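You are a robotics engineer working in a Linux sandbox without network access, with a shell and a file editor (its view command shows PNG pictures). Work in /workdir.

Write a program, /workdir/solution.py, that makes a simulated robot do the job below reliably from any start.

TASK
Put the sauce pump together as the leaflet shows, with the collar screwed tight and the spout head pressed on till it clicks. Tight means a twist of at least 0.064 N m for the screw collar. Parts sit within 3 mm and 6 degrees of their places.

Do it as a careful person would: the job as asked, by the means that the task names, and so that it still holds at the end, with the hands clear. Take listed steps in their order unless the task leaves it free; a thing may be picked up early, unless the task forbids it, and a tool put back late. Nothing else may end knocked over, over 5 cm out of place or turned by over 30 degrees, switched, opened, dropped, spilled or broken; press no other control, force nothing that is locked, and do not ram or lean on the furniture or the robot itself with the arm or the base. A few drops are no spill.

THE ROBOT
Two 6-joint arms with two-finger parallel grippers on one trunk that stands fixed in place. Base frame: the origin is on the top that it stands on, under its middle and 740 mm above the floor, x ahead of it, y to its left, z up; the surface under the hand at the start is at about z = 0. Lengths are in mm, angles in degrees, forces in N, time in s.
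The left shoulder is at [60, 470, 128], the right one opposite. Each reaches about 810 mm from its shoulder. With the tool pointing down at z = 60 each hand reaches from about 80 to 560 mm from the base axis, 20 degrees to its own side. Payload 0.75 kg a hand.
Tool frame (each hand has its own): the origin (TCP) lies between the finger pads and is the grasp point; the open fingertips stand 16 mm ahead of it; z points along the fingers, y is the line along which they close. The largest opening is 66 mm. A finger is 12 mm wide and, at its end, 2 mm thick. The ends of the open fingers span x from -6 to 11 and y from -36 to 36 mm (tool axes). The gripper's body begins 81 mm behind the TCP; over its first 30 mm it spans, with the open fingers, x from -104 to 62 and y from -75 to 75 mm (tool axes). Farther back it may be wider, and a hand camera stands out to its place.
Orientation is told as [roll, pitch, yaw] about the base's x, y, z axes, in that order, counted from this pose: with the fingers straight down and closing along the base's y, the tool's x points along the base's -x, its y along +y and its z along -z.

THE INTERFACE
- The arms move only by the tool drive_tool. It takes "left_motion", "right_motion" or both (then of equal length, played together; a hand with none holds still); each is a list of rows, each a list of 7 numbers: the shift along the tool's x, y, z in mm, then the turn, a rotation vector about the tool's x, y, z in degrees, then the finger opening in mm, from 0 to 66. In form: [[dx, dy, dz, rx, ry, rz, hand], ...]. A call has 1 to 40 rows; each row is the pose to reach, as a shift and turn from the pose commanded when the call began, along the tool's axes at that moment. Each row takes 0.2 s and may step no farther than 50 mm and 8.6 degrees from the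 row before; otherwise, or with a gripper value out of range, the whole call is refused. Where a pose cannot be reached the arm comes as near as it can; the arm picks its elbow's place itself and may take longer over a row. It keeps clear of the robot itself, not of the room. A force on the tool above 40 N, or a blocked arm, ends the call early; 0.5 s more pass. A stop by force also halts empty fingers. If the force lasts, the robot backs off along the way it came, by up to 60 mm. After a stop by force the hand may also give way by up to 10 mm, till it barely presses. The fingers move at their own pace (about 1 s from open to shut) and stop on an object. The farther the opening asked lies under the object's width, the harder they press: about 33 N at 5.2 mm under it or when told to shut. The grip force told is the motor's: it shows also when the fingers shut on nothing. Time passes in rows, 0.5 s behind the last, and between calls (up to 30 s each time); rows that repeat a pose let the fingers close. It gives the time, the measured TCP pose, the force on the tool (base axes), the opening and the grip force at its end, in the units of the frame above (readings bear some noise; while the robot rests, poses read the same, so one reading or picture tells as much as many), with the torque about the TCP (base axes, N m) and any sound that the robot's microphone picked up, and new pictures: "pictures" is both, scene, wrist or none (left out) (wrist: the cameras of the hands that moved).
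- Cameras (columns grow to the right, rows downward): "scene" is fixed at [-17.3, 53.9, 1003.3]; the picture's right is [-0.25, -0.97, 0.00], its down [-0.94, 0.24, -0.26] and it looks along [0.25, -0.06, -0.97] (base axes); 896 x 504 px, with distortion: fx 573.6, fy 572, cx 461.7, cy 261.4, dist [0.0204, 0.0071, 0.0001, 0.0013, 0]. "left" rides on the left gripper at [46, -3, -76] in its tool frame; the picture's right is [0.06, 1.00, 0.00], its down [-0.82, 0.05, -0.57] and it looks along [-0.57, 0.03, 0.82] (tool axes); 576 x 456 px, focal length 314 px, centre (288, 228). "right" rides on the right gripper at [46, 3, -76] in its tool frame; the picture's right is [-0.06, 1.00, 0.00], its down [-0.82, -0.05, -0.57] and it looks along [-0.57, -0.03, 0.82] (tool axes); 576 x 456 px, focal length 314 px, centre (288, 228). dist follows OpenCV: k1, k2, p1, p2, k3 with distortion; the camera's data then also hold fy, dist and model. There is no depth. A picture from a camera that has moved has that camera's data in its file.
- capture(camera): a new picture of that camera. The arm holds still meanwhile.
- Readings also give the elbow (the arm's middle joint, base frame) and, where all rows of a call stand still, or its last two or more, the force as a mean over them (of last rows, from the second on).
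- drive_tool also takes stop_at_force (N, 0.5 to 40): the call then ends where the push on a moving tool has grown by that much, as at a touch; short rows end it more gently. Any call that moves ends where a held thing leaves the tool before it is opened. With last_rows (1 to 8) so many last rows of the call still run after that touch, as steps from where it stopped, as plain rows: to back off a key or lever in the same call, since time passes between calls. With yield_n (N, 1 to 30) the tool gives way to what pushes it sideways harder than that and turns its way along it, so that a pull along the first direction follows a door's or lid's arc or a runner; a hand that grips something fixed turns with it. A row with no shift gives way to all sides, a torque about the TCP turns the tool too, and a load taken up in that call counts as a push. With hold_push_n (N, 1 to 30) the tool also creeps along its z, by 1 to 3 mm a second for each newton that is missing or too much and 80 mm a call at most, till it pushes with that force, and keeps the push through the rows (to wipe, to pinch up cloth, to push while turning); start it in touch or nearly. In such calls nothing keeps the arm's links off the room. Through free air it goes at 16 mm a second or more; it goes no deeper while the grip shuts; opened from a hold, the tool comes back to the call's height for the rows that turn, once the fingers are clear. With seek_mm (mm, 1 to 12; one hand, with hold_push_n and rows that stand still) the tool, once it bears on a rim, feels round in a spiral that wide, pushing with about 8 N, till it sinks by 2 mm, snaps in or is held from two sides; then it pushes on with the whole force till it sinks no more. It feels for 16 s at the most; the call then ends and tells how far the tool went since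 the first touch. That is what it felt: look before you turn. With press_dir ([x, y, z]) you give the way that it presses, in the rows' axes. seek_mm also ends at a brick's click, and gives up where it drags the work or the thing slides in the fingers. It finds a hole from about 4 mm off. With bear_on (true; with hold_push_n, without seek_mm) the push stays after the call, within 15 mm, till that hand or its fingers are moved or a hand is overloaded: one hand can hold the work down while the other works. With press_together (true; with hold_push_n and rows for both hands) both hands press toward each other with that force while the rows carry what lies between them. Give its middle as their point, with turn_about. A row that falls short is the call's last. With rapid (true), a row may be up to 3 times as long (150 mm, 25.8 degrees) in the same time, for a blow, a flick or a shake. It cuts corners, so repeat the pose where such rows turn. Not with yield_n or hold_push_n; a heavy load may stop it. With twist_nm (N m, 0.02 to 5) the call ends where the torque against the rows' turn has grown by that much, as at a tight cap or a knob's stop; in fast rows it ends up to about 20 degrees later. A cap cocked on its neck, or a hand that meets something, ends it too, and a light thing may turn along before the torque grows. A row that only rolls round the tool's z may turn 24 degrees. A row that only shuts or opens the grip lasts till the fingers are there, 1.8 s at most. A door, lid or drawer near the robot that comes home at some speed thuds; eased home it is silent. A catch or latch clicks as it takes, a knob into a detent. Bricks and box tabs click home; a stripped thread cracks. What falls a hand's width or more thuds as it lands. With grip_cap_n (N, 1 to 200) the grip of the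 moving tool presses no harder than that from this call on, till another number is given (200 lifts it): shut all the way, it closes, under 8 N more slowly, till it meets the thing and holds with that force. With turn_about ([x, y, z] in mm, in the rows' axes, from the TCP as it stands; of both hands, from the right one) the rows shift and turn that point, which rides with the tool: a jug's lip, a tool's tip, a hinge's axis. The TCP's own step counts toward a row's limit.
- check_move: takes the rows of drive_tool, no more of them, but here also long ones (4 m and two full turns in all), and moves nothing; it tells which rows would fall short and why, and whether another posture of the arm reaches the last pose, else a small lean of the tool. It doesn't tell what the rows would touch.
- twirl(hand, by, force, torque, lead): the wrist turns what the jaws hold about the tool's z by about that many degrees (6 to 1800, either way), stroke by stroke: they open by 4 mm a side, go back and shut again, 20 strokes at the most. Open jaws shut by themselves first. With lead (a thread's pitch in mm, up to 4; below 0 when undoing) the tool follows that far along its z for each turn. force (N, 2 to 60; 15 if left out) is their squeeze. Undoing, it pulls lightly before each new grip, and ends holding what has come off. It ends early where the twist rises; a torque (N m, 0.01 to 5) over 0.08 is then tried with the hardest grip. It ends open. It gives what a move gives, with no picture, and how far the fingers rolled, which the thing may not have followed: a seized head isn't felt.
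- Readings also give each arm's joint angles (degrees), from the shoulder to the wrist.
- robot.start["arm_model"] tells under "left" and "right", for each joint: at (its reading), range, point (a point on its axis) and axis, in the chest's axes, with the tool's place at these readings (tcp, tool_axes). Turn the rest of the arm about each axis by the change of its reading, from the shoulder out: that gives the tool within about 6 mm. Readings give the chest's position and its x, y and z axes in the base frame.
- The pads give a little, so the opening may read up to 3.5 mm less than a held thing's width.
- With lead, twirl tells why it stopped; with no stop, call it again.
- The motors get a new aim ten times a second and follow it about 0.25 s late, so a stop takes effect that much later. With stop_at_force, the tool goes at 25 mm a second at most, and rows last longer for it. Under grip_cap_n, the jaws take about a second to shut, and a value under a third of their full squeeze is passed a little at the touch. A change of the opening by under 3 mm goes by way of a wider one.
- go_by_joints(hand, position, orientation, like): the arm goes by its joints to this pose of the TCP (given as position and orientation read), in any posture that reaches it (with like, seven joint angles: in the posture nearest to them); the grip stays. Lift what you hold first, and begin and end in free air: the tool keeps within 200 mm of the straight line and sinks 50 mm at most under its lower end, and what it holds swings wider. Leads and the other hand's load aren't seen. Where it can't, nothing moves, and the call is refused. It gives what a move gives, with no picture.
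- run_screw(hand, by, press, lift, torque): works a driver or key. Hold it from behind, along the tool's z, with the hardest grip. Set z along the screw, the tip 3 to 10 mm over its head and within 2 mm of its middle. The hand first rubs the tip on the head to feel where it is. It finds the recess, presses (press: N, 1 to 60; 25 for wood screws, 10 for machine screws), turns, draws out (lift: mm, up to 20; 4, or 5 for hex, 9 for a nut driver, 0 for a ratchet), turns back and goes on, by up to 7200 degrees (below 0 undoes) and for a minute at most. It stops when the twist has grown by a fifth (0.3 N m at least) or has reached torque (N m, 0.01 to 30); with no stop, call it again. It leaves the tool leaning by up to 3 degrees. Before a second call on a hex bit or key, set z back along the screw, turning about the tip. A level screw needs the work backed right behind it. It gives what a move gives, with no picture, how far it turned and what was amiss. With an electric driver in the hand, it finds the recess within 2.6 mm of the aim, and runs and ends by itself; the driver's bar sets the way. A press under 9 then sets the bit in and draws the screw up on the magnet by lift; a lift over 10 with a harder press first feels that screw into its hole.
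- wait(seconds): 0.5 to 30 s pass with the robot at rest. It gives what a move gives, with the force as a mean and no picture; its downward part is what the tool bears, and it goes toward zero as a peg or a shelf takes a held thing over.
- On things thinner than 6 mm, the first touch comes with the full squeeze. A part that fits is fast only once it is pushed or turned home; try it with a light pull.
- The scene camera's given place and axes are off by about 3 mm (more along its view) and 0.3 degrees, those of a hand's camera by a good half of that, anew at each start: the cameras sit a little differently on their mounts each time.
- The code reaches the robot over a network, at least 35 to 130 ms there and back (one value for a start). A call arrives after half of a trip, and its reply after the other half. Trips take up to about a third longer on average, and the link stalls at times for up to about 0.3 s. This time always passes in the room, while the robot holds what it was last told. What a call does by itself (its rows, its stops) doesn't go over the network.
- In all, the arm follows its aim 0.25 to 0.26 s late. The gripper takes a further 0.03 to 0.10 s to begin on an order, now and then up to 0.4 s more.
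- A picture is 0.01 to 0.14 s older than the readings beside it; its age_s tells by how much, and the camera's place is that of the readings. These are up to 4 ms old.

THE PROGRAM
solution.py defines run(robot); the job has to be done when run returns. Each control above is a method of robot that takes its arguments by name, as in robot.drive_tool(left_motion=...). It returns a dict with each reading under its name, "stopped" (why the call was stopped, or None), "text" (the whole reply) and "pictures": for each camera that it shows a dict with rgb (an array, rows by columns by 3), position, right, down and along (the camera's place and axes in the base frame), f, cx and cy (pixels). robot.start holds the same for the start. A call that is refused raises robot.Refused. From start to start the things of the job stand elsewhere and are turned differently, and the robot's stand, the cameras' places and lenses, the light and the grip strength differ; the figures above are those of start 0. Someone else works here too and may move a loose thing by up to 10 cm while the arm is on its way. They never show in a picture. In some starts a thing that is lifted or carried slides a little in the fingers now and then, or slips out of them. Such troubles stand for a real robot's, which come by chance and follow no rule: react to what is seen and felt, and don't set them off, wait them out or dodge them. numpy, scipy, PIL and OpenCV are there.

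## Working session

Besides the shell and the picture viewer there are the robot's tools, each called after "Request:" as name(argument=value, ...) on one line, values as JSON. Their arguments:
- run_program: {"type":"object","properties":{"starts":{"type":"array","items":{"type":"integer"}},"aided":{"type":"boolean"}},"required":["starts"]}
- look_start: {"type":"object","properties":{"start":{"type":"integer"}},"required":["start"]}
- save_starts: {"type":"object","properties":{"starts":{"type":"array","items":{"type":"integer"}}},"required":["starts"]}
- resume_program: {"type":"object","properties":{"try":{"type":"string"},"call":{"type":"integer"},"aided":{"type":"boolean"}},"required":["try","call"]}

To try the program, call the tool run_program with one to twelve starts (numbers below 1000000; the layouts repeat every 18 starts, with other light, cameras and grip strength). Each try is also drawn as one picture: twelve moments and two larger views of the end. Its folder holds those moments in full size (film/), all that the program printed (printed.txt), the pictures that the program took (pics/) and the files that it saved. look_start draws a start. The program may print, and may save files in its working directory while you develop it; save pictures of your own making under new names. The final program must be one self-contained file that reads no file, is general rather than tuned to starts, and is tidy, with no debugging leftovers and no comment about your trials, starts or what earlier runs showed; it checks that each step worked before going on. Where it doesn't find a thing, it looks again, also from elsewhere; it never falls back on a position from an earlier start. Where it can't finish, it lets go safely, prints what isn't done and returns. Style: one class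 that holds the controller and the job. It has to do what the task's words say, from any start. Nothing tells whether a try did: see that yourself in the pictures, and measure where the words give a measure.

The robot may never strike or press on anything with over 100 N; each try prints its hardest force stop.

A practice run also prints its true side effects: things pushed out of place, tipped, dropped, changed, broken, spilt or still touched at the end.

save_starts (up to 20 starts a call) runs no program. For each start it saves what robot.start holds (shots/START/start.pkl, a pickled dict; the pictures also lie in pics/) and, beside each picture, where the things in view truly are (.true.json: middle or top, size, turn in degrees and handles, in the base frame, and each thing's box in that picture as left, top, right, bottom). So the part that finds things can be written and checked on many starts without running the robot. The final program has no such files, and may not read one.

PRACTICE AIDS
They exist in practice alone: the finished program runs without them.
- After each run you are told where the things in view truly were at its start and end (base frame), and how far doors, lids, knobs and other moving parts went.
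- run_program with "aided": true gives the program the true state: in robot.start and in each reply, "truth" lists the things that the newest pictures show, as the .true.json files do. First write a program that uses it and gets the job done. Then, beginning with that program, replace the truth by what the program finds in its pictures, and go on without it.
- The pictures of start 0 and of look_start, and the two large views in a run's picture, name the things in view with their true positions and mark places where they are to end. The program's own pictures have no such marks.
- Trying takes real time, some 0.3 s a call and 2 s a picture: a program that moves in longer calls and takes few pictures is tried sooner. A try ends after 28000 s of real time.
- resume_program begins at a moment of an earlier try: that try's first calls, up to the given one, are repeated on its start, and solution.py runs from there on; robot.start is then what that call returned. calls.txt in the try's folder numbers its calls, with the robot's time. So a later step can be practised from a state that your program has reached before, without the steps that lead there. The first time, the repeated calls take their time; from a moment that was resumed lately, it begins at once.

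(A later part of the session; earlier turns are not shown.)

View /workdir/view/a.png

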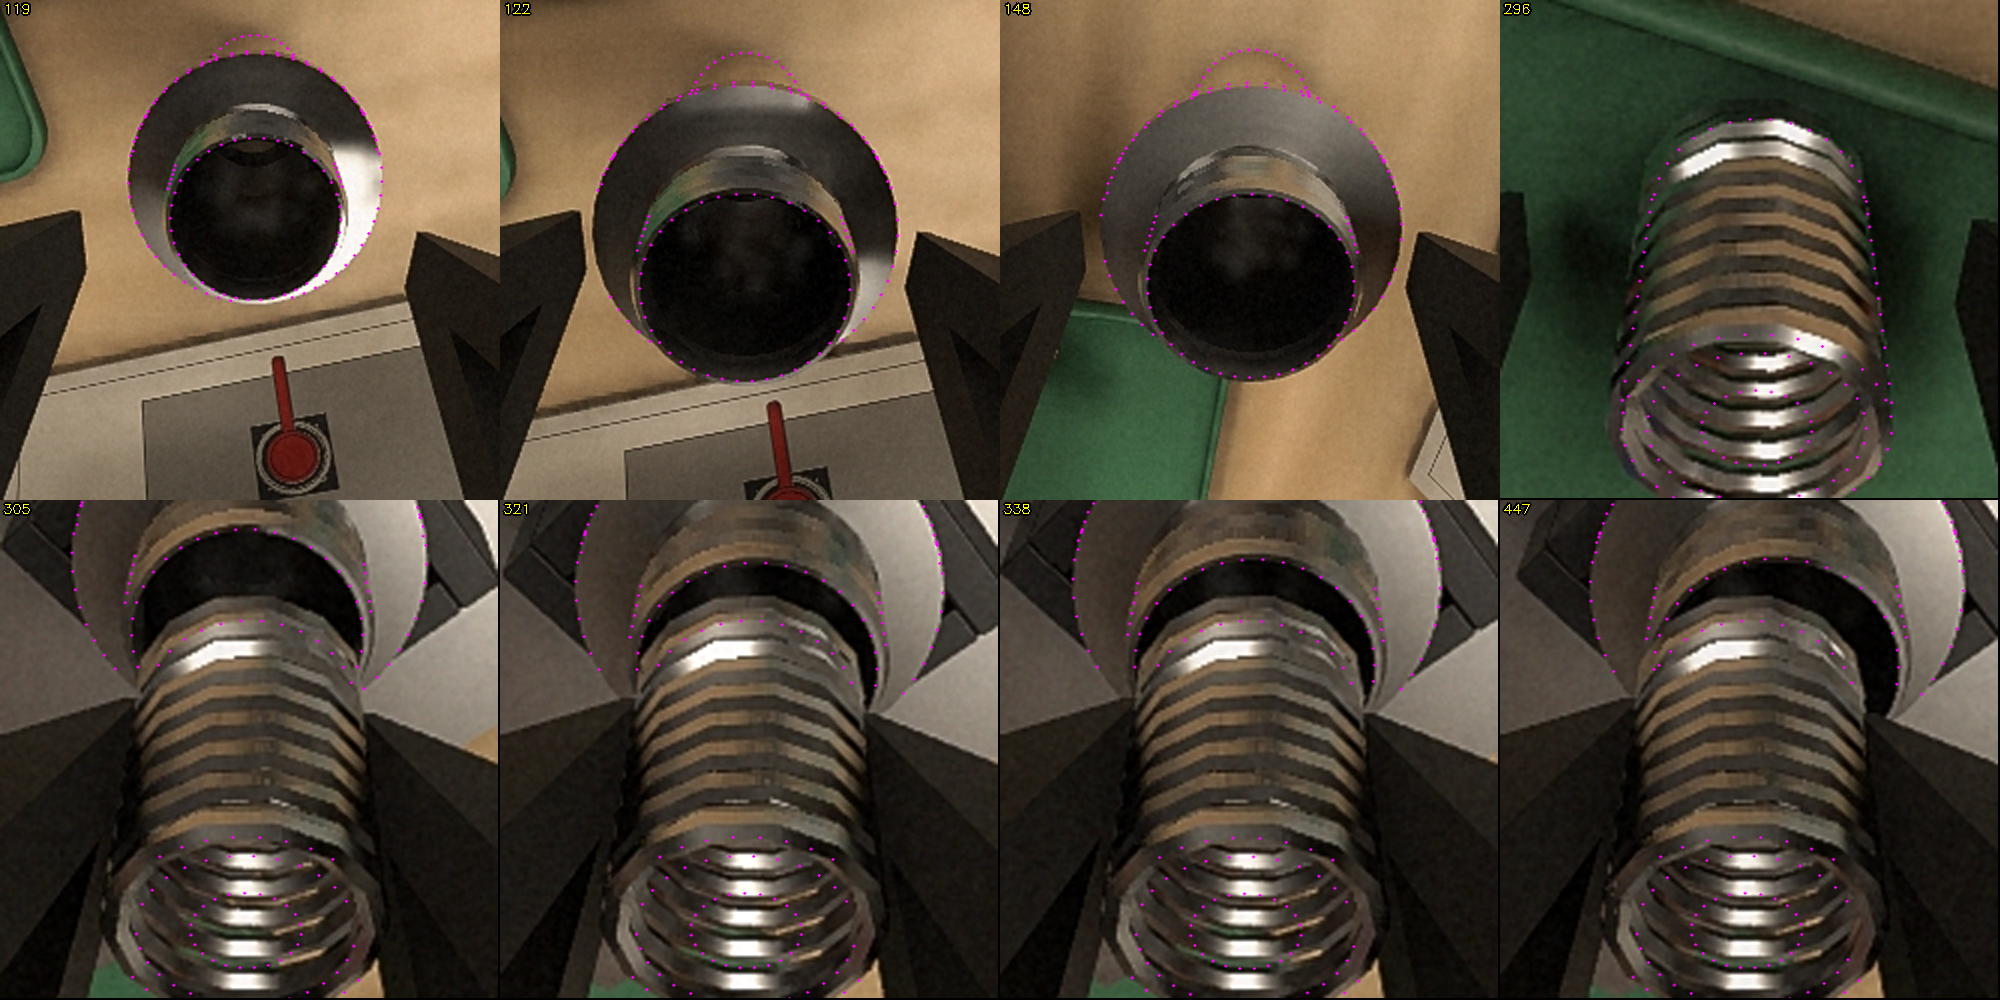

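```bash
cd /workdir; wc -l src/*; cat src/10_head.py src/20_arm.py
```

```text
    91 src/10_head.py
    68 src/20_arm.py
   167 src/30_shapes.py
   322 src/40_vision.py
   476 src/50_job.py
   214 src/60_find.py
   417 src/70_steps.py
   124 src/80_work.py
     4 src/90_run.py
  1883 total
"""Puts the sauce pump together: lid, barrel, ball, spring, plunger, collar, spout head.

The arms' readings are some degrees off, so the program first calibrates both arms against the jar,
the lid and the trays.  Things are found by fitting their outlines to the edges in the pictures.
Poses are 4x4 matrices in the base frame, lengths are in mm and angles in degrees.
"""
from types import SimpleNamespace as Record

import cv2
import numpy as np
from scipy.spatial.transform import Rotation

# ---------------------------------------------------------------- poses

X, Y, Z = np.eye(3)
DOWN = np.diag([-1.0, 1.0, -1.0])


def rot(vector):
    return cv2.Rodrigues(np.radians(np.asarray(vector, float)))[0]


def rotvec(matrix):
    return Rotation.from_matrix(matrix[:3, :3]).as_rotvec(degrees=True)


def frame(place=(0, 0, 0), axes=np.eye(3)):
    pose = np.eye(4)
    pose[:3, :3], pose[:3, 3] = axes, place
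    return pose


def upright(place, yaw=0.0):
    return frame(place, rot(Z * yaw))


def inverse(pose):
    return frame(-pose[:3, :3].T @ pose[:3, 3], pose[:3, :3].T)


def carry(pose, points):
    return np.asarray(points, float) @ pose[:3, :3].T + pose[:3, 3]


def shifted(pose, by):
    return frame(pose[:3, 3] + by, pose[:3, :3])


def turned(pose, turns):
    """The pose turned about the vertical through its origin by each of these angles."""
    return [frame(pose[:3, 3], rot(Z * turn) @ pose[:3, :3]) for turn in turns]


def nudged(pose, step):
    """The pose turned about its own origin by step[:3] and shifted by step[3:], in base axes."""
    return frame(pose[:3, 3] + step[3:], rot(step[:3]) @ pose[:3, :3])


def step_between(first, second):
    return np.r_[rotvec(second[:3, :3] @ first[:3, :3].T), second[:3, 3] - first[:3, 3]]


def heading(vector):
    return np.degrees(np.arctan2(vector[1], vector[0]))


def yaw_of(pose):
    return heading(pose[:3, 0])


def tilt_of(pose):
    return np.degrees(np.arccos(np.clip(pose[2, 2], -1, 1)))


def wrap(angle, period=360.0):
    return (angle + period / 2) % period - period / 2


def length(vector):
    return np.linalg.norm(vector, axis=-1)


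def unit(vector):
    return vector / (length(vector)[..., None] + 1e-12)


def pointing(yaw, pitch=0.0):
    """Tool axes with the camera looking toward yaw; a positive pitch makes it look more steeply down."""
    return rot(Z * yaw) @ rot(Y * pitch) @ DOWN


# ---------------------------------------------------------------- the arms

SIDE = {"left": 1, "right": -1}
SHOULDER = {"left": np.array([60.0, 470.0, 128.0]), "right": np.array([60.0, -470.0, 128.0])}
UPPER_ARM, FOREARM, HAND = np.array([59.55, 0.0, 300.0]), 300.0, 199.7
MOUNT = {"left": frame([46.4, -2.9, -76.6], rot([-28.07, -26.45, 83.63])),
         "right": frame([46.5, 2.9, -76.2], rot([-26.87, -28.54, 90.22]))}
# An arm's errors: six joint zeros, three sags, the foot's tilt and shift, the camera's turn and shift.
ERROR_SPREAD = np.array([1, 1, 1, 2.5, 2.5, 2.5, .3, .3, .3, .4, .4, 4, 4, 5, .25, .25, .25, 1.5, 1.5, 1.5])
MOUNT_ERRORS = slice(14, 20)


def chain(hand, joints):
    """The tool's pose at these joint angles, and each joint's axis and a point on it."""
    spin = -SIDE[hand] * Z
    links = ((spin, SHOULDER[hand]), (Y, 0 * Z), (Y, UPPER_ARM), (spin, FOREARM * Z), (Y, 0 * Z), (spin, 0 * Z))
    axes, place, lines, points = np.eye(3), np.zeros(3), [], []
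    for angle, (axis, link) in zip(joints, links):
        place = place + axes @ link
        lines.append(axes @ axis)
        points.append(place)
        axes = axes @ rot(axis * angle)
    return frame(place + HAND * axes[:, 2], axes), np.array(lines), np.array(points)


def joints_for(hand, pose):
    """Joint angles that give this pose with the elbow up, or None if it is out of reach."""
    wrist = pose[:3, 3] - HAND * pose[:3, 2] - SHOULDER[hand]
    upper, crank = length(UPPER_ARM), np.arctan2(UPPER_ARM[0], UPPER_ARM[2])
    cosine = (wrist @ wrist - upper ** 2 - FOREARM ** 2) / (2 * upper * FOREARM)
    if abs(cosine) > 1:
        return None
    bend = np.arccos(cosine)
    lean = np.arctan2(length(wrist[:2]), wrist[2]) - np.arctan2(FOREARM * np.sin(bend), upper + FOREARM * cosine)
    swing, shoulder, elbow = heading(wrist), np.degrees(lean - crank), np.degrees(bend + crank)
    rest = (rot(Z * swing) @ rot(Y * (shoulder + elbow))).T @ pose[:3, :3]
    roll = wrap(heading(rest[:, 2]), 180)
    rest = rot(-Z * roll) @ rest
    pitch = np.degrees(np.arctan2(rest[0, 2], rest[2, 2]))
    side = -SIDE[hand]
    return np.array([side * swing, shoulder, elbow, side * roll, pitch, side * yaw_of(rot(-Y * pitch) @ rest)])


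def joint_twists(lines, points, about):
    """Turn and shift of a point on the hand for one degree of each joint, as columns."""
    return np.hstack([lines, np.radians(np.cross(lines, about - points))]).T


def gravity_torques(pose, lines, points):
    masses = ((1, .8, (points[1] + points[2]) / 2), (2, .8, .4 * points[2] + .6 * points[4]),
              (4, .9, carry(pose, [-15, 0, -130])))
    return np.array([sum(mass * 9.81e-3 * np.cross(Z, place - points[j]) @ lines[j]
                         for link, mass, place in masses if link >= j) for j in (1, 2, 4)])


def arm_error(hand, joints, errors):
    """The motion that takes the tool's pose as read to its true pose, and the twists of the arm's errors."""
    read, lines, points = chain(hand, joints)
    torques = gravity_torques(read, lines, points) - [5.0, 2.5, 0.0]
    bent = joints + errors[:6]
    bent[[1, 2, 4]] += errors[6:9] * torques
    true, lines, points = chain(hand, bent)
    foot = frame(SHOULDER[hand] + errors[11:14], rot([*errors[9:11], 0])) @ frame(-SHOULDER[hand])
    twists = joint_twists(lines, points, np.zeros(3))
    tilts = joint_twists(np.eye(3)[:2], SHOULDER[hand], np.zeros(3))
    return foot @ true @ inverse(read), np.hstack([twists, twists[:, [1, 2, 4]] * torques, tilts, np.eye(6)[:, 3:]])
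```

```bash
cd /workdir; cat src/50_job.py src/60_find.py
```

```text
# ---------------------------------------------------------------- the hands and the job's measures

# What the joints' commands must lead by: always, and in the direction in which they move.
SAG = np.array([0, -.95, -.4, 0, -.12, 0])
FRICTION = np.array([.2, .65, .45, .25, .25, .15])
GIVE = np.array([0, .0126, .0126, 0, .0126, 0])  # degrees for each newton, at a lever of one mm a degree
RUN_UP = np.array([.6, -.9, -.7, .7, .8, .7])
LOWEST_JOINTS, HIGHEST_JOINTS = np.array([-165, -90, 22, -100, 8, -168]), np.array([165, 66, 160, 100, 120, 168])
ELBOW_OVERHANG = 50.0
PARK = {hand: frame([300, 440 * side, 260], pointing(0)) for hand, side in SIDE.items()}
OTHER = {"left": "right", "right": "left"}
OPEN = 66.0

# The hand as balls in tool axes (x, y, z, radius); a finger's y counts from its inner face.
FINGER_BALLS = np.array([[0, 1, 14.5, 1.6], [7.3, 1, 14.5, 1.6], [-1, 3.5, 7, 3.5], [7, 3.5, 7, 3.5], [-3, 6, -2, 5],
                         [7, 6, -2, 5], [-7, 11, -14, 8], [8, 11, -14, 8], [-12, 15, -30, 11], [11, 15, -30, 11],
                         [-15, 19, -48, 14], [14, 19, -48, 14], [0, 20, -68, 16]])
PALM_BALLS = np.array([[0, y, -88, 22] for y in range(-60, 61, 24)] + [[50, 0, -82, 15], [32, 0, -84, 10]]
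                      + [[x, y, z, 22] for x, z in ((-92, -116), (-65, -125)) for y in (-12, 12)]
                      + [[0, 0, z, 42] for z in (-125, -165, -205)])
PINCH = np.array([3.6, 0, 9.0])

# Where a part may be pinched: height on its axis, width there, the tool's leans from that axis and its turns about it.
# The earlier ways are the better ones.
ROUND, ASLANT = range(0, 360, 15), range(45, 121, 15)
PINCHES = {"lid": [(21.5, 49.6, (0, 10, 20), (0, 90, 180, 270))],
           "barrel": [(97, 31, (0, 12, 25), ROUND), (50, 32, ASLANT, ROUND)],
           "ball": [(9.5, 16, (0, 15, 30, 45), ROUND)],
           "spring": [(21.5, 24.6, (0, 12, 25), ROUND), (29, 24.6, (0, 12, 25), ROUND), (21, 24.6, ASLANT, ROUND)],
           "plunger": [(68, 11.6, (0, 12, 25), ROUND), (40, 11.6, ASLANT, ROUND)],
           "collar": [(10, 42, (0, 15, 30), ROUND), (12, 42, (45,), ROUND), (7, 42, (90, 150, 165, 180), ROUND)],
           "head": [(23, 33.7, (0, 12, 25), [turn for turn in ROUND if abs(wrap(turn, 180)) <= 45]),
                    (24, 33.7, (45,), (0, 180)), (8, 25.3, range(105, 181, 15), ROUND)]}

# The parts in the leaflet's order: what each goes on, the height of its foot on that, and its turns that fit;
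# then, counted from that seat, the heights at which it passes a rim and at which it is let go or pressed.
ANY_TURN = range(0, 360, 30)
FITS = {"lid": Record(base="jar", seat=77, turns=(0, 180), rims=(8,), release=0, lean=10),
        "barrel": Record(base="lid", seat=-53, turns=(0, 90, 180, 270), rims=(82, 16), release=0, lean=12),
        "ball": Record(base="barrel", seat=4, turns=ANY_TURN, rims=(98,), release=100, lean=30),
        "spring": Record(base="barrel", seat=28, turns=ANY_TURN, rims=(74, 66), release=63, lean=12),
        "plunger": Record(base="barrel", seat=64, turns=ANY_TURN, rims=(38,), release=0, lean=12),
        "collar": Record(base="plunger", seat=25, turns=ANY_TURN, rims=(61, 12.5), release=6, lean=0),
        "head": Record(base="plunger", seat=71.3, turns=(-90,), rims=(15,), release=6, lean=12)}
# How a part may have come to rest other than upright: its axis' tilt and its roll about that axis.
TUMBLES = {"barrel": [(84.5, 0)], "spring": [(90, 0)], "plunger": [(95.5, 0)], "collar": [(180, 0), (90, 0)],
           "head": [(180, 0), (78, 80), (78, -80)]}
LARGE, SMALL = ("lid", "lid tray", "parts tray", "jar"), ("collar", "head", "barrel", "plunger", "spring", "ball")
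TABLE, WHOLE_TABLE = np.array([[-70, -440], [550, 440]]), np.array([[-130, -620], [610, 620]])
BEHIND_TABLE = np.array([[420, -250], [720, 350]])
LEAST_MATCH, SURE_MATCH, ATTEMPTS = .33, .42, 7
# Where the left hand looks to see its half of the table, and from which turn and pitch.
SURVEY = ((270, 300, 20, 25), (270, 300, -70, 5), (130, 240, -50, 20), (60, 150, 0, 15), (250, 110, -70, 15),
          (270, 100, 20, -5), (300, 60, -10, 30), (300, 130, 100, 10), (420, 220, 30, 10))
OUTSKIRTS = ((480, 330, 0, 10), (300, 500, -40, 5), (300, 500, 40, 5), (0, 180, 0, 0))
FLOORS = {"lid tray": ((83, 128), 4.0), "parts tray": ((83, 128), 4.0), "lid": ((98, 58), 11.8)}
SPRING_FLATS, THREAD_PITCH, TURNING_HEIGHT = 10, 3.0, 22.0
# N m as read, once or as the mean of two readings: the collar's twist, the wrist's own friction and a margin.
TIGHT_TWIST, TIGHT_MEAN_TWIST = .17, .125
# The shifts with which a part is tried, one after the other, and the turns that ease it past its last rim.
HOPS = [radius * rot(Z * turn) @ X
        for radius, turns in ((0, (0, 0)), (1.3, (180, 0)), (2.5, (180, 0)), (1.3, (90, 270)),
                              (2.3, (120, 300, 240, 60)))
        for turn in turns]
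WIGGLES = {"barrel": (3, 6, 9, 12, 15, 8, 0, -3, -6, -9, -12, -15, -8, 0), "collar": (20, -20, 20, -20, 0)}
SWIVELS = {"head": range(0, 360, 4), "lid": range(-30, 31, 3)}
HELD = (.7, 1, 1, .7, .4, .7)
DROPPED = ("ball", "spring")


def within_limits(joints):
    """Whether the arm can take these joint angles with its elbow still over the table."""
    if joints is None or (joints < LOWEST_JOINTS).any() or (joints > HIGHEST_JOINTS).any():
        return False
    swing, shoulder = np.radians(joints[:2])
    return (UPPER_ARM[0] * np.cos(shoulder) + UPPER_ARM[2] * np.sin(shoulder)) * np.sin(swing) > -ELBOW_OVERHANG


def looking_at(point, yaw, pitch, distance):
    """The tool's pose from which the hand's camera sees the point between the fingertips."""
    axes = pointing(yaw, pitch)
    return frame(point - axes @ (np.array([46, 0, -76]) + distance * unit(np.array([-.5, 0, .87]))), axes)


def hand_balls(gap):
    finger = FINGER_BALLS + [0, gap / 2, 0, 0]
    return np.vstack([np.stack([finger, finger * [1, -1, 1, 1]], 1).reshape(-1, 4), PALM_BALLS])


def hand_bottom(pose):
    balls = hand_balls(OPEN)
    return (carry(pose, balls[:, :3])[:, 2] - balls[:, 3]).min()


def hand_room(pose, gap):
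    """The middles of the hand's balls and the room that each needs; the bulky parts get more."""
    balls = hand_balls(gap)
    return carry(pose, balls[:, :3]), balls[:, 3] + (-balls[:, 2] / 12).clip(0, 6)


def extremes(form, pose):
    """The lowest and the highest point of a shape in this pose."""
    heights = [carry(pose, form.ball * Z)[2] + side * form.ball for side in (1, -1)] * bool(form.ball)
    for low, high in form.blocks:
        reach = abs(pose[2, :3]) @ (high - low) / 2
        heights += [carry(pose, (low + high) / 2)[2] + side * reach for side in (1, -1)]
    for part in form.rods:
        reach = part.radius * np.sqrt(max(0.0, 1 - (pose[2, :3] @ part.axis) ** 2))
        heights += [carry(pose, part.start + part.axis * along)[2] + side * reach
                    for along in (0, part.span) for side in (1, -1)]
    return min(heights), max(heights)


def resting(name, tilt=0, roll=0, turns=(0,)):
    """Poses in which a thing rests on the table with its middle over the origin."""
    pose = frame(axes=rot(Y * tilt) @ rot(Z * roll)) @ frame(-Z * np.mean(extremes(SHAPES[name], frame())))
    return [upright(-Z * extremes(SHAPES[name], pose)[0], turn) @ pose for turn in turns]


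def rests(name, fallen):
    """The poses with which to scan the table for a thing, and those to try at the likeliest places."""
    if name not in SMALL:
        every = resting(name, -61, 0, range(-30, 30, 2)) if name == "leaflet" else resting(name, 0, 0, range(0, 180, 3))
        every = [shifted(pose, 4 * Z * (name == "lid")) for pose in every]
        return every[::2], every
    first = [frame(), frame(7 * Z)] if name == "ball" else [frame()]
    every = resting(name, turns=range(0, 360, 10)) if name == "head" else list(first)
    for tilt, roll in TUMBLES.get(name, ()):
        if fallen or tilt == 180:
            poses = resting(name, tilt, roll, range(0, 360, 10) if name == "head" or tilt < 180 else (0,))
            first, every = first + poses[::2] * (tilt < 180), every + poses
    return first, every


def leanings(name):
    """Poses of every orientation in which a thing may have come to lean on something."""
    tilts = range(8, 45, 9) if name == "lid" else range(15, 170, 15)
    rolls = {"lid": range(0, 180, 6), "head": range(0, 360, 20)}.get(name, (0,))
    return [pose for tilt in tilts for roll in rolls
            for pose in resting(name, tilt, roll, np.arange(0, 360, tilts.step / np.sin(np.radians(tilt))))]


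def pinches(name, most_lean):
    """Ways to hold a part: the tool's pose in the part's frame, the width, and a cost."""
    for rank, (height, width, leans, turns) in enumerate(PINCHES[name]):
        for lean in sorted({side * one for one in leans for side in (1, -1) if one <= most_lean}):
            for turn in turns:
                yield frame(height * Z, pointing(turn, lean)) @ frame(-PINCH), width, 2 * rank + abs(lean) / 8


def room_between(first, first_gap, second, second_gap):
    """The least room between two hands in these poses."""
    centres, margins = zip(hand_room(first, first_gap), hand_room(second, second_gap))
    return (length(centres[0][:, None] - centres[1]) - margins[0][:, None] - margins[1]).min()


def backed(pose, distance):
    return shifted(pose, -distance * pose[:3, 2])


def middle_of(body):
    return carry(body.pose, Z * np.mean(extremes(body.shape, frame())))


def top_of(body):
    return carry(body.pose, Z * extremes(body.shape, frame())[1])


def around(place, reach):
    return place[:2] + np.array([[-reach], [reach]])


def spread_of(body, height=1.0):
    """How far a thing at rest may be from its guess: turns, then shifts."""
    tilt = .1 if abs(body.pose[2, 2]) > .999 else 3
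    return tilt, tilt, 3, 5, 5, height


def body_of(name, pose, spread=(.1, .1, 3, 5, 5, .3)):
    return Record(name=name, shape=SHAPES[name], pose=pose, guess=pose, spread=np.array(spread, float), hand=None,
                  match=0.0, seen=0.0, lost=False)


class PumpJob:
    """The controller and the job.  A step that goes wrong raises RuntimeError, and is then begun anew."""

    def __init__(self, robot):
        self.robot = robot
        self.errors = {"left": 0 * ERROR_SPREAD, "right": 0 * ERROR_SPREAD, "scene": 0 * SCENE_SPREAD}
        self.things, self.fixtures, self.built = {}, {"stand": body_of("stand", frame())}, ["jar"]
        self.failed_grasps, self.vain_places = [], []
        self.heard, self.setbacks, self.upset, self.fitter, self.tight = "", 0, False, "left", False
        self.note(robot.start)
        self.command = dict(self.read)
        self.goal = dict(self.joints)
        self.way = {hand: np.zeros(6) for hand in SIDE}
        self.trim = {hand: np.zeros(6) for hand in SIDE}
        self.opening = {hand: OPEN for hand in SIDE}

    # ------------------------------------------------------------ readings and pictures

    def note(self, reply):
        self.reply = reply
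        self.heard += str(reply.get("heard") or "")
        self.read = {hand: frame(reply[hand + "_position"], Rotation.from_euler(
            "xyz", reply[hand + "_orientation"], degrees=True).as_matrix() @ DOWN) for hand in SIDE}
        self.joints = {hand: np.array(reply[hand + "_joint angles"], float)[[0, 1, 3, 4, 5, 6]] for hand in SIDE}
        return reply

    def tool(self, hand):
        return arm_error(hand, self.joints[hand], self.errors[hand])[0] @ self.read[hand]

    def gap(self, hand):
        return self.reply[hand + "_finger_gap"]

    def look(self, camera):
        if camera in SIDE:
            reply, gap = self.drive(camera, self.leading(camera, [self.goal[camera]]), "wrist"), self.gap(camera)
        else:
            reply, gap = self.robot.capture(camera=camera), None
        view = make_view(camera, reply["pictures"][camera], self.read, self.joints, gap)
        set_camera(view, self.errors)
        return view

    def held(self, hand):
        return next((body for body in self.things.values() if body.hand == hand), None)

    def world_pose(self, body):
        return self.tool(body.hand) @ body.pose if body.hand else body.pose

    def solids(self):
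        return [body for body in self.things.values() if body.shape is not TRAY and not body.lost]

    # ------------------------------------------------------------ moving

    def joints_to(self, hand, pose):
        """The readings at which the tool truly has this pose, or None if the arm can't take it."""
        joints = joints_for(hand, shifted(pose, -25 * unit(pose[:3, 3] - SHOULDER[hand])))
        for _ in range(3):
            if joints is not None:
                joints = joints_for(hand, inverse(arm_error(hand, joints, self.errors[hand])[0]) @ pose)
        return joints if within_limits(joints) else None

    def reach(self, hand, pose):
        joints = self.joints_to(hand, pose)
        if joints is None:
            raise RuntimeError("a pose was out of reach")
        return joints

    def restart_from_readings(self, hand):
        self.command[hand], self.goal[hand], self.way[hand] = self.read[hand], self.joints[hand], np.zeros(6)

    def reset_aim(self, hand):
        """Makes the pose that the arm is told known again; the hand has to be in free air."""
        place, turn, joints = (self.reply[f"{hand}_{key}"] for key in ("position", "orientation", "joint angles"))
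        self.restart_from_readings(hand)
        self.trim[hand] = np.zeros(6)
        above = np.add(place, 8 * Z).tolist()
        self.note(self.robot.go_by_joints(hand=hand, position=above, orientation=turn, like=joints))
        self.command[hand] = shifted(self.command[hand], 8 * Z)

    def drive(self, hand, commands, pictures="none", **options):
        """Plays commanded joint angles, one row each or more where the step is long."""
        poses = [self.command[hand]]
        for joints in commands:
            last, step = poses[-1], step_between(poses[-1], chain(hand, joints)[0])
            count = int(max(length(step[:3]) / 8, length(step[3:]) / 46)) + 1
            poses += [nudged(last, step * k / count) for k in range(1, count + 1)]
        for first in range(1, len(poses), 40):
            steps = [inverse(self.command[hand]) @ pose for pose in poses[first:first + 40]]
            rows = [[*step[:3, 3].tolist(), *rotvec(step).tolist(), self.opening[hand]] for step in steps]
            self.note(self.robot.drive_tool(**{hand + "_motion": rows}, pictures=pictures, **options))
            self.command[hand] = poses[first + len(rows) - 1]
            if self.reply["stopped"]:
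                self.restart_from_readings(hand)
                raise RuntimeError(self.reply["stopped"])
        return self.reply

    def leading(self, hand, path):
        """The commands that make the joints follow this path against their friction."""
        commands = []
        for joints in path:
            change = (joints - self.goal[hand]) / .06
< truncated lines 284-439 >
...0].reshape(5, -1).T:
            meeting = frame([x, 0, z], rot(Z * SIDE[taker] * (90 - turn)) @ rot(Y * tilt) @ rot(Z * roll))
            giving = meeting @ inverse(part.pose)
            options.append((z / 60 + self.strain(giver, giving) + self.strain(giver, backed(giving, 50)), meeting))
        grasps = list(pinches(part.name, 45))
        for cost, meeting in sorted(options, key=lambda option: option[0])[:600]:
            giving = meeting @ inverse(part.pose)
            cost += 100 / max(.01, self.room([giving], OPEN))
            for grasp, width, extra in grasps if cost < best.cost else ():
                way = [meeting @ grasp, backed(meeting @ grasp, 70)]
                total = cost + extra / 4 + self.strain(taker, way[0])
                if total < best.cost:
                    apart = room_between(giving, part.width + 14, way[0], width + 20)
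                    total += self.strain(taker, way[1]) + 12 / max(.01, apart) + 100 / max(.01, self.room(way, OPEN))
                    if total < best.cost:
                        best = Record(cost=total, meeting=meeting, grasp=grasp, width=width)
        return best if best.grasp is not None else None

    def roominess(self, part, places):
        """How much room there is for a part at each of these places on the table."""
        worth = np.full(len(places), 70.0)
        for other in (*self.things.values(), *self.fixtures.values()):
            if other is not part and not other.lost:
                gaps = clearance(other.shape, carry(inverse(self.world_pose(other)), places + 5 * Z))
                worth = np.minimum(worth, 3 * (gaps - 22) if other.shape is TRAY else gaps - 20)
        return worth

    def free_spots(self, part):
        """The roomiest places to stand a part on that both arms reach, each with a cost."""
        spots = np.array([[x, y, 0.0] for x in range(110, 420, 10) for y in range(-100, 110, 10)])
        spots[:, 2] = self.floor_at(spots, [part.name])
        farthest = np.max([length(spots[:, :2] - SHOULDER[hand][:2]) for hand in SIDE], 0)
        worth = self.roominess(part, spots) - .8 * (farthest - 515).clip(0)
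        for _ in range(6):
            spot = spots[worth.argmax()]
            yield spot, (70 - worth.max()) / 12
            worth[length(spots - spot) < 35] = -np.inf


    # ------------------------------------------------------------ looking about

    def view_from(self, hand, point, turn, pitch, distance):
        """A list of one picture of a point, from about this turn off the arm's own direction, or an empty list."""
        options, top, yaw = [], self.ceiling(point, point) + 12, heading(point - SHOULDER[hand]) + turn
        for more_turn in range(-180, 180, 20):
            for lean in (0, -15, 15, -30, -45):
                poses = (looking_at(point, yaw + more_turn, pitch + lean, distance + up) for up in range(0, 160, 30))
                pose = next((pose for pose in poses if hand_bottom(pose) > top), None)
                if pose is not None:
                    options.append((abs(more_turn) / 30 + abs(lean) / 12 + self.strain(hand, pose) / 2, pose))
        for cost, pose in sorted(options, key=lambda option: option[0]):
            if cost < np.inf and self.room([pose], OPEN) > 20 and self.joints_to(hand, pose) is not None:
                return [self.view_at(hand, pose)]
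        return []

    def view_at(self, hand, pose):
        self.park(OTHER[hand])
        self.opening[hand] = OPEN
        self.go_over(hand, pose)
        return self.look(hand)

    def views_of(self, point, turns, pitch, distance, hand=None):
        """Pictures of a point from several sides, by the nearest empty hand."""
        hand = hand or min(SIDE, key=lambda one: length(point - SHOULDER[one]) + 1000 * bool(self.held(one)))
        return [view for turn in turns for view in self.view_from(hand, point, turn, pitch, distance)]

    def survey(self, places, more_turn):
        """Pictures of the whole table, from both hands and, with the arms out of its way, the scene camera."""
        views = []
        for hand, side in SIDE.items():
            for x, y, turn, pitch in places if not self.held(hand) else ():
                views += self.view_from(hand, np.array([x, side * y, 30.0]), side * (turn + more_turn), pitch, 270)
            self.park(hand)
        return [self.look("scene")] + views

    # ------------------------------------------------------------ finding things

    def refine(self, views, bodies, spread, steps=None):
        """Fits bodies to these pictures, after a search over steps for the first of them."""
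        if steps is not None:
            search(views, bodies[0], self.solids(), steps)
        for body in bodies:
            body.guess, body.spread = body.pose, np.array(spread, float)
        adjust(views, bodies, self.solids(), self.errors, (3, 2, 1.5, 1, 1))

    def ground(self, part):
        """Takes a part that seems to lean, float or sink a little as resting squarely on what is under it."""
        if tilt_of(part.pose) < 2:
            part.pose = upright(part.pose[:3, 3], yaw_of(part.pose))
        above = extremes(part.shape, part.pose)[0] - self.floor_at(middle_of(part), [part.name])
        if above < 3.5:
            part.pose = shifted(part.pose, -above * Z)

    def taken(self, name, place):
        """Whether something that is already known stands where this thing would be."""
        for other in (*self.things.values(), *self.fixtures.values()):
            if other.name != name and not other.lost and not other.hand:
                local = carry(inverse(other.pose), place + 6 * Z)
                if other.shape is TRAY:
                    if SHAPES[name] is TRAY and length(local) < 150:
                        return True
                elif (name, other.name) != ("lid tray", "lid") and clearance(other.shape, local) < 4:
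                    return True
        return False

    def scan(self, views, name, area, fallen=False):
        """The likeliest poses of a thing within an area of the table, best first."""
        (first, every), probe, hits = rests(name, fallen), body_of(name, frame()), []
        step = 2.5 if name in SMALL else 4
        steps = grid(0, 0, 0, (12 * step, step), (12 * step, step), 0)
        (west, south), (east, north) = area + [[12 * step], [12 * step]]
        for centre in np.mgrid[west:east:25 * step, south:north:25 * step, :1].reshape(3, -1).T:
            steps[:, 5] = self.floor_at(steps[:, 3:] + centre) if name in SMALL else 0
            for pose in first:
                probe.pose = shifted(pose, centre)
                hits.append((search(views, probe, (), steps, 2), probe.pose[:3, 3] - pose[:3, 3]))
        places, found = [], []
        for hit, place in sorted(hits, key=lambda hit: -hit[0]):
            if len(places) == 10 or places and hit < .3 * found[0][0] - 1:
                break
            if all(length(place - other) > 12 for other in places) and not self.taken(name, place):
                places.append(place)
                body, poses = body_of(name, frame()), [shifted(pose, place) for pose in every]
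                found.append((search_from(poses, views, body, self.solids(), grid(0, 0, 0, (6, 1), (6, 1), 0)), body))
        found = [body for _, body in sorted(found, key=lambda hit: -hit[0])[:4]]
        for body in found:
            self.refine(views, [body], spread_of(body, 3))
        return self.ranked(views, found)

    def ranked(self, views, bodies):
        """These candidates, best first; wrong colours count against one, and so does a place that was tried in vain."""
        for body in bodies:
            shares = np.divide(*colours_seen(views, body, self.solids()))
            on_lid = self.floor_at(middle_of(body), [body.name]) > 10
            body.match *= min(1.0, .3 + shares[:PLAIN - RED if on_lid else None].min())
            body.match *= .8 if any(length(middle_of(body) - place) < 25 for place in self.vain_places) else 1
        return sorted(bodies, key=lambda body: -body.match * body.seen / (body.seen + 30))

    def find_lean(self, views, body):
        """The candidate, or one near it that leans on something if that fits the pictures clearly better."""
        place, reach = middle_of(body) * [1, 1, 0], (24, 4) if body.name == "lid" else (12, 2)
        place += Z * (self.floor_at(place, [body.name]) + 6)
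        probes = [body_of(body.name, shifted(pose, place)) for pose in leanings(body.name)]
        probes.sort(key=lambda probe: -search(views, probe, (), grid(0, 0, 0, reach, reach, (8, 4)), 2))
        for probe in probes[:8]:
            search(views, probe, self.solids(), grid(*[(4, 4)] * 3, *[(3, 1.5)] * 3))
            for _ in range(2):
                self.refine(views, [probe], (5, 5, 5, 5, 5, 5))
        best = self.ranked(views, probes[:8])[0]
        return best if best.match > max(1.1 * body.match, .38) else body

    def find(self, name, views, area=TABLE, fallen=False):
        """Looks for a thing in these pictures, and takes closer ones where it is in doubt; tells if it was found."""
        for body in self.scan(views, name, area, fallen)[:3]:
            doubtful = body.match < SURE_MATCH or body.seen < 120 or name in SMALL and tilt_of(body.pose) > 9
            if doubtful and body.match > (.2 if name in self.things else .25):
                closer = self.views_of(middle_of(body), (-50, 50), 5, 190 if name in SMALL else 280)
                body = next(iter(closer and self.scan(closer, name, around(middle_of(body), 31), True)), body)
                if closer and name in self.things and name != "ball":
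                    body = self.find_lean(closer, body)
            if body.match > LEAST_MATCH:
                home = min(SHOULDER.values(), key=lambda shoulder: length(shoulder - middle_of(body))) + 600 * Z
                if name == "spring" and body.pose[:3, 2] @ (home - middle_of(body)) < 0:
                    body.pose = body.pose @ frame(36 * Z, DOWN)  # its ends are alike: the handier one counts as its top
                self.things[name] = body
                self.ground(body)
                return True
        return False

    def find_again(self, name):
        """Looks for a thing about where it was last known, then all over the table; tells whether it was found."""
        if name in self.things:
            self.vain_places.append(middle_of(self.things[name]))
            place = self.vain_places[-1] * [1, 1, 0]
            views = self.views_of(place + 30 * Z, (-70, 0, 70), 15, 290)
            if any(self.find(name, views, around(place, 150), fallen) for fallen in (False, True)):
                return True
        views = self.survey(SURVEY + OUTSKIRTS, self.setbacks % 3 * 25 - 25)
        return any(self.find(name, views, WHOLE_TABLE, fallen) for fallen in (False, True))

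    def calibrate(self, views):
        """Works out the errors of both arms and all cameras from the large things' outlines."""
        large, hiding = [self.things[name] for name in LARGE if name in self.things], self.solids()
        self.errors.update({hand: 0 * ERROR_SPREAD for hand in SIDE})
        for view in views:
            set_camera(view, self.errors)
        for hand in SIDE:
            self.errors[hand] = rough_errors([view for view in views if view.name == hand], large, hiding)
        for view in views:
            set_camera(view, self.errors)
        for body in large:
            body.pose = upright([*body.pose[:2, 3], rests(body.name, False)[0][0][2, 3]], yaw_of(body.pose))
            body.guess, body.spread = body.pose, np.array(spread_of(body, .3))
        adjust(views, large, hiding, self.errors, (6, 5, 4, 3, 2, 1.5, 1, 1), True)

    def find_large(self, views, least):
        """Looks in these pictures for the large things that aren't known yet; tells whether any turned up."""
        known = len(self.things)
        for name in LARGE:
            if name not in self.things and (name != "lid tray" or "lid" in self.things):
                area = around(self.things["lid"].pose[:3, 3], 90) if name == "lid tray" else TABLE
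                self.things.update({name: body for body in self.scan(views, name, area)[:1] if body.match > least})
        return len(self.things) > known

    def face_label(self, views):
        """Turns the jar's frame so that its label faces along -y."""
        jar = self.things["jar"]
        for more_turns in ((-80, 0, 80), (-130, 130), ()):
            sides = [body_of("label", jar.pose @ upright(0 * Z, turn)) for turn in (0, 180)]
            reds = [colours_seen(views, side, self.solids())[0, 0] for side in sides]
            if max(reds) > 25 + 4 * min(reds):
                jar.pose = sides[np.argmax(reds)].pose
                return
            views = views + self.views_of(middle_of(jar), more_turns, -15, 280)
        raise RuntimeError("the jar's label wasn't found")

    def get_to_know_table(self):
        """Finds the large things, calibrates the arms against them, and finds the leaflet and the small parts."""
        self.things = {}
        views = self.survey(SURVEY, self.setbacks % 3 * 25)
        for view in views[self.setbacks % 2:]:
            self.find_large([view], .28 if view.name == "scene" else .5)
        for _ in range(2 * bool(self.things)):
            self.calibrate(views)
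            self.things = {name: body for name, body in self.things.items() if body.match > SURE_MATCH}
            if not self.find_large(views, LEAST_MATCH):
                break
        if "jar" not in self.things or "lid" not in self.things:
            raise RuntimeError("the jar or the lid wasn't found")
        for body in self.scan(views, "leaflet", BEHIND_TABLE)[:1]:
            self.fixtures.update({"leaflet": body} if body.match > SURE_MATCH else {})
        missing = [name for name in SMALL if not self.find(name, views)]
        self.face_label(views)
        for name in missing:
            if not self.find_again(name):
                self.things[name] = body_of(name, frame([*TABLE.mean(0), 0]))
                self.things[name].lost = True

    def find_pump_again(self):
        """Finds the jar, or the lid on it, after it was moved; what is in it has gone along."""
        jar, top = self.things["jar"], self.things[self.built[min(1, len(self.built) - 1)]]
        before = top.pose
        for name in self.built:
            self.things[name].lost = True
        views = self.views_of(middle_of(jar), (-70, 0, 70), 5, 320)
        best, poses = body_of(top.name, before), [before @ upright(0 * Z, turn) for turn in range(-84, 90, 6)]
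        search_from(poses, views, best, (), grid(0, 0, (2, 2), (120, 3), (120, 3), 0), 2)
        self.refine(views, [best], spread_of(best))
        if best.match < LEAST_MATCH:
            raise RuntimeError("the jar wasn't found")
        for name in self.built:
            self.things[name].pose, self.things[name].lost = best.pose @ inverse(before) @ self.things[name].pose, False
```

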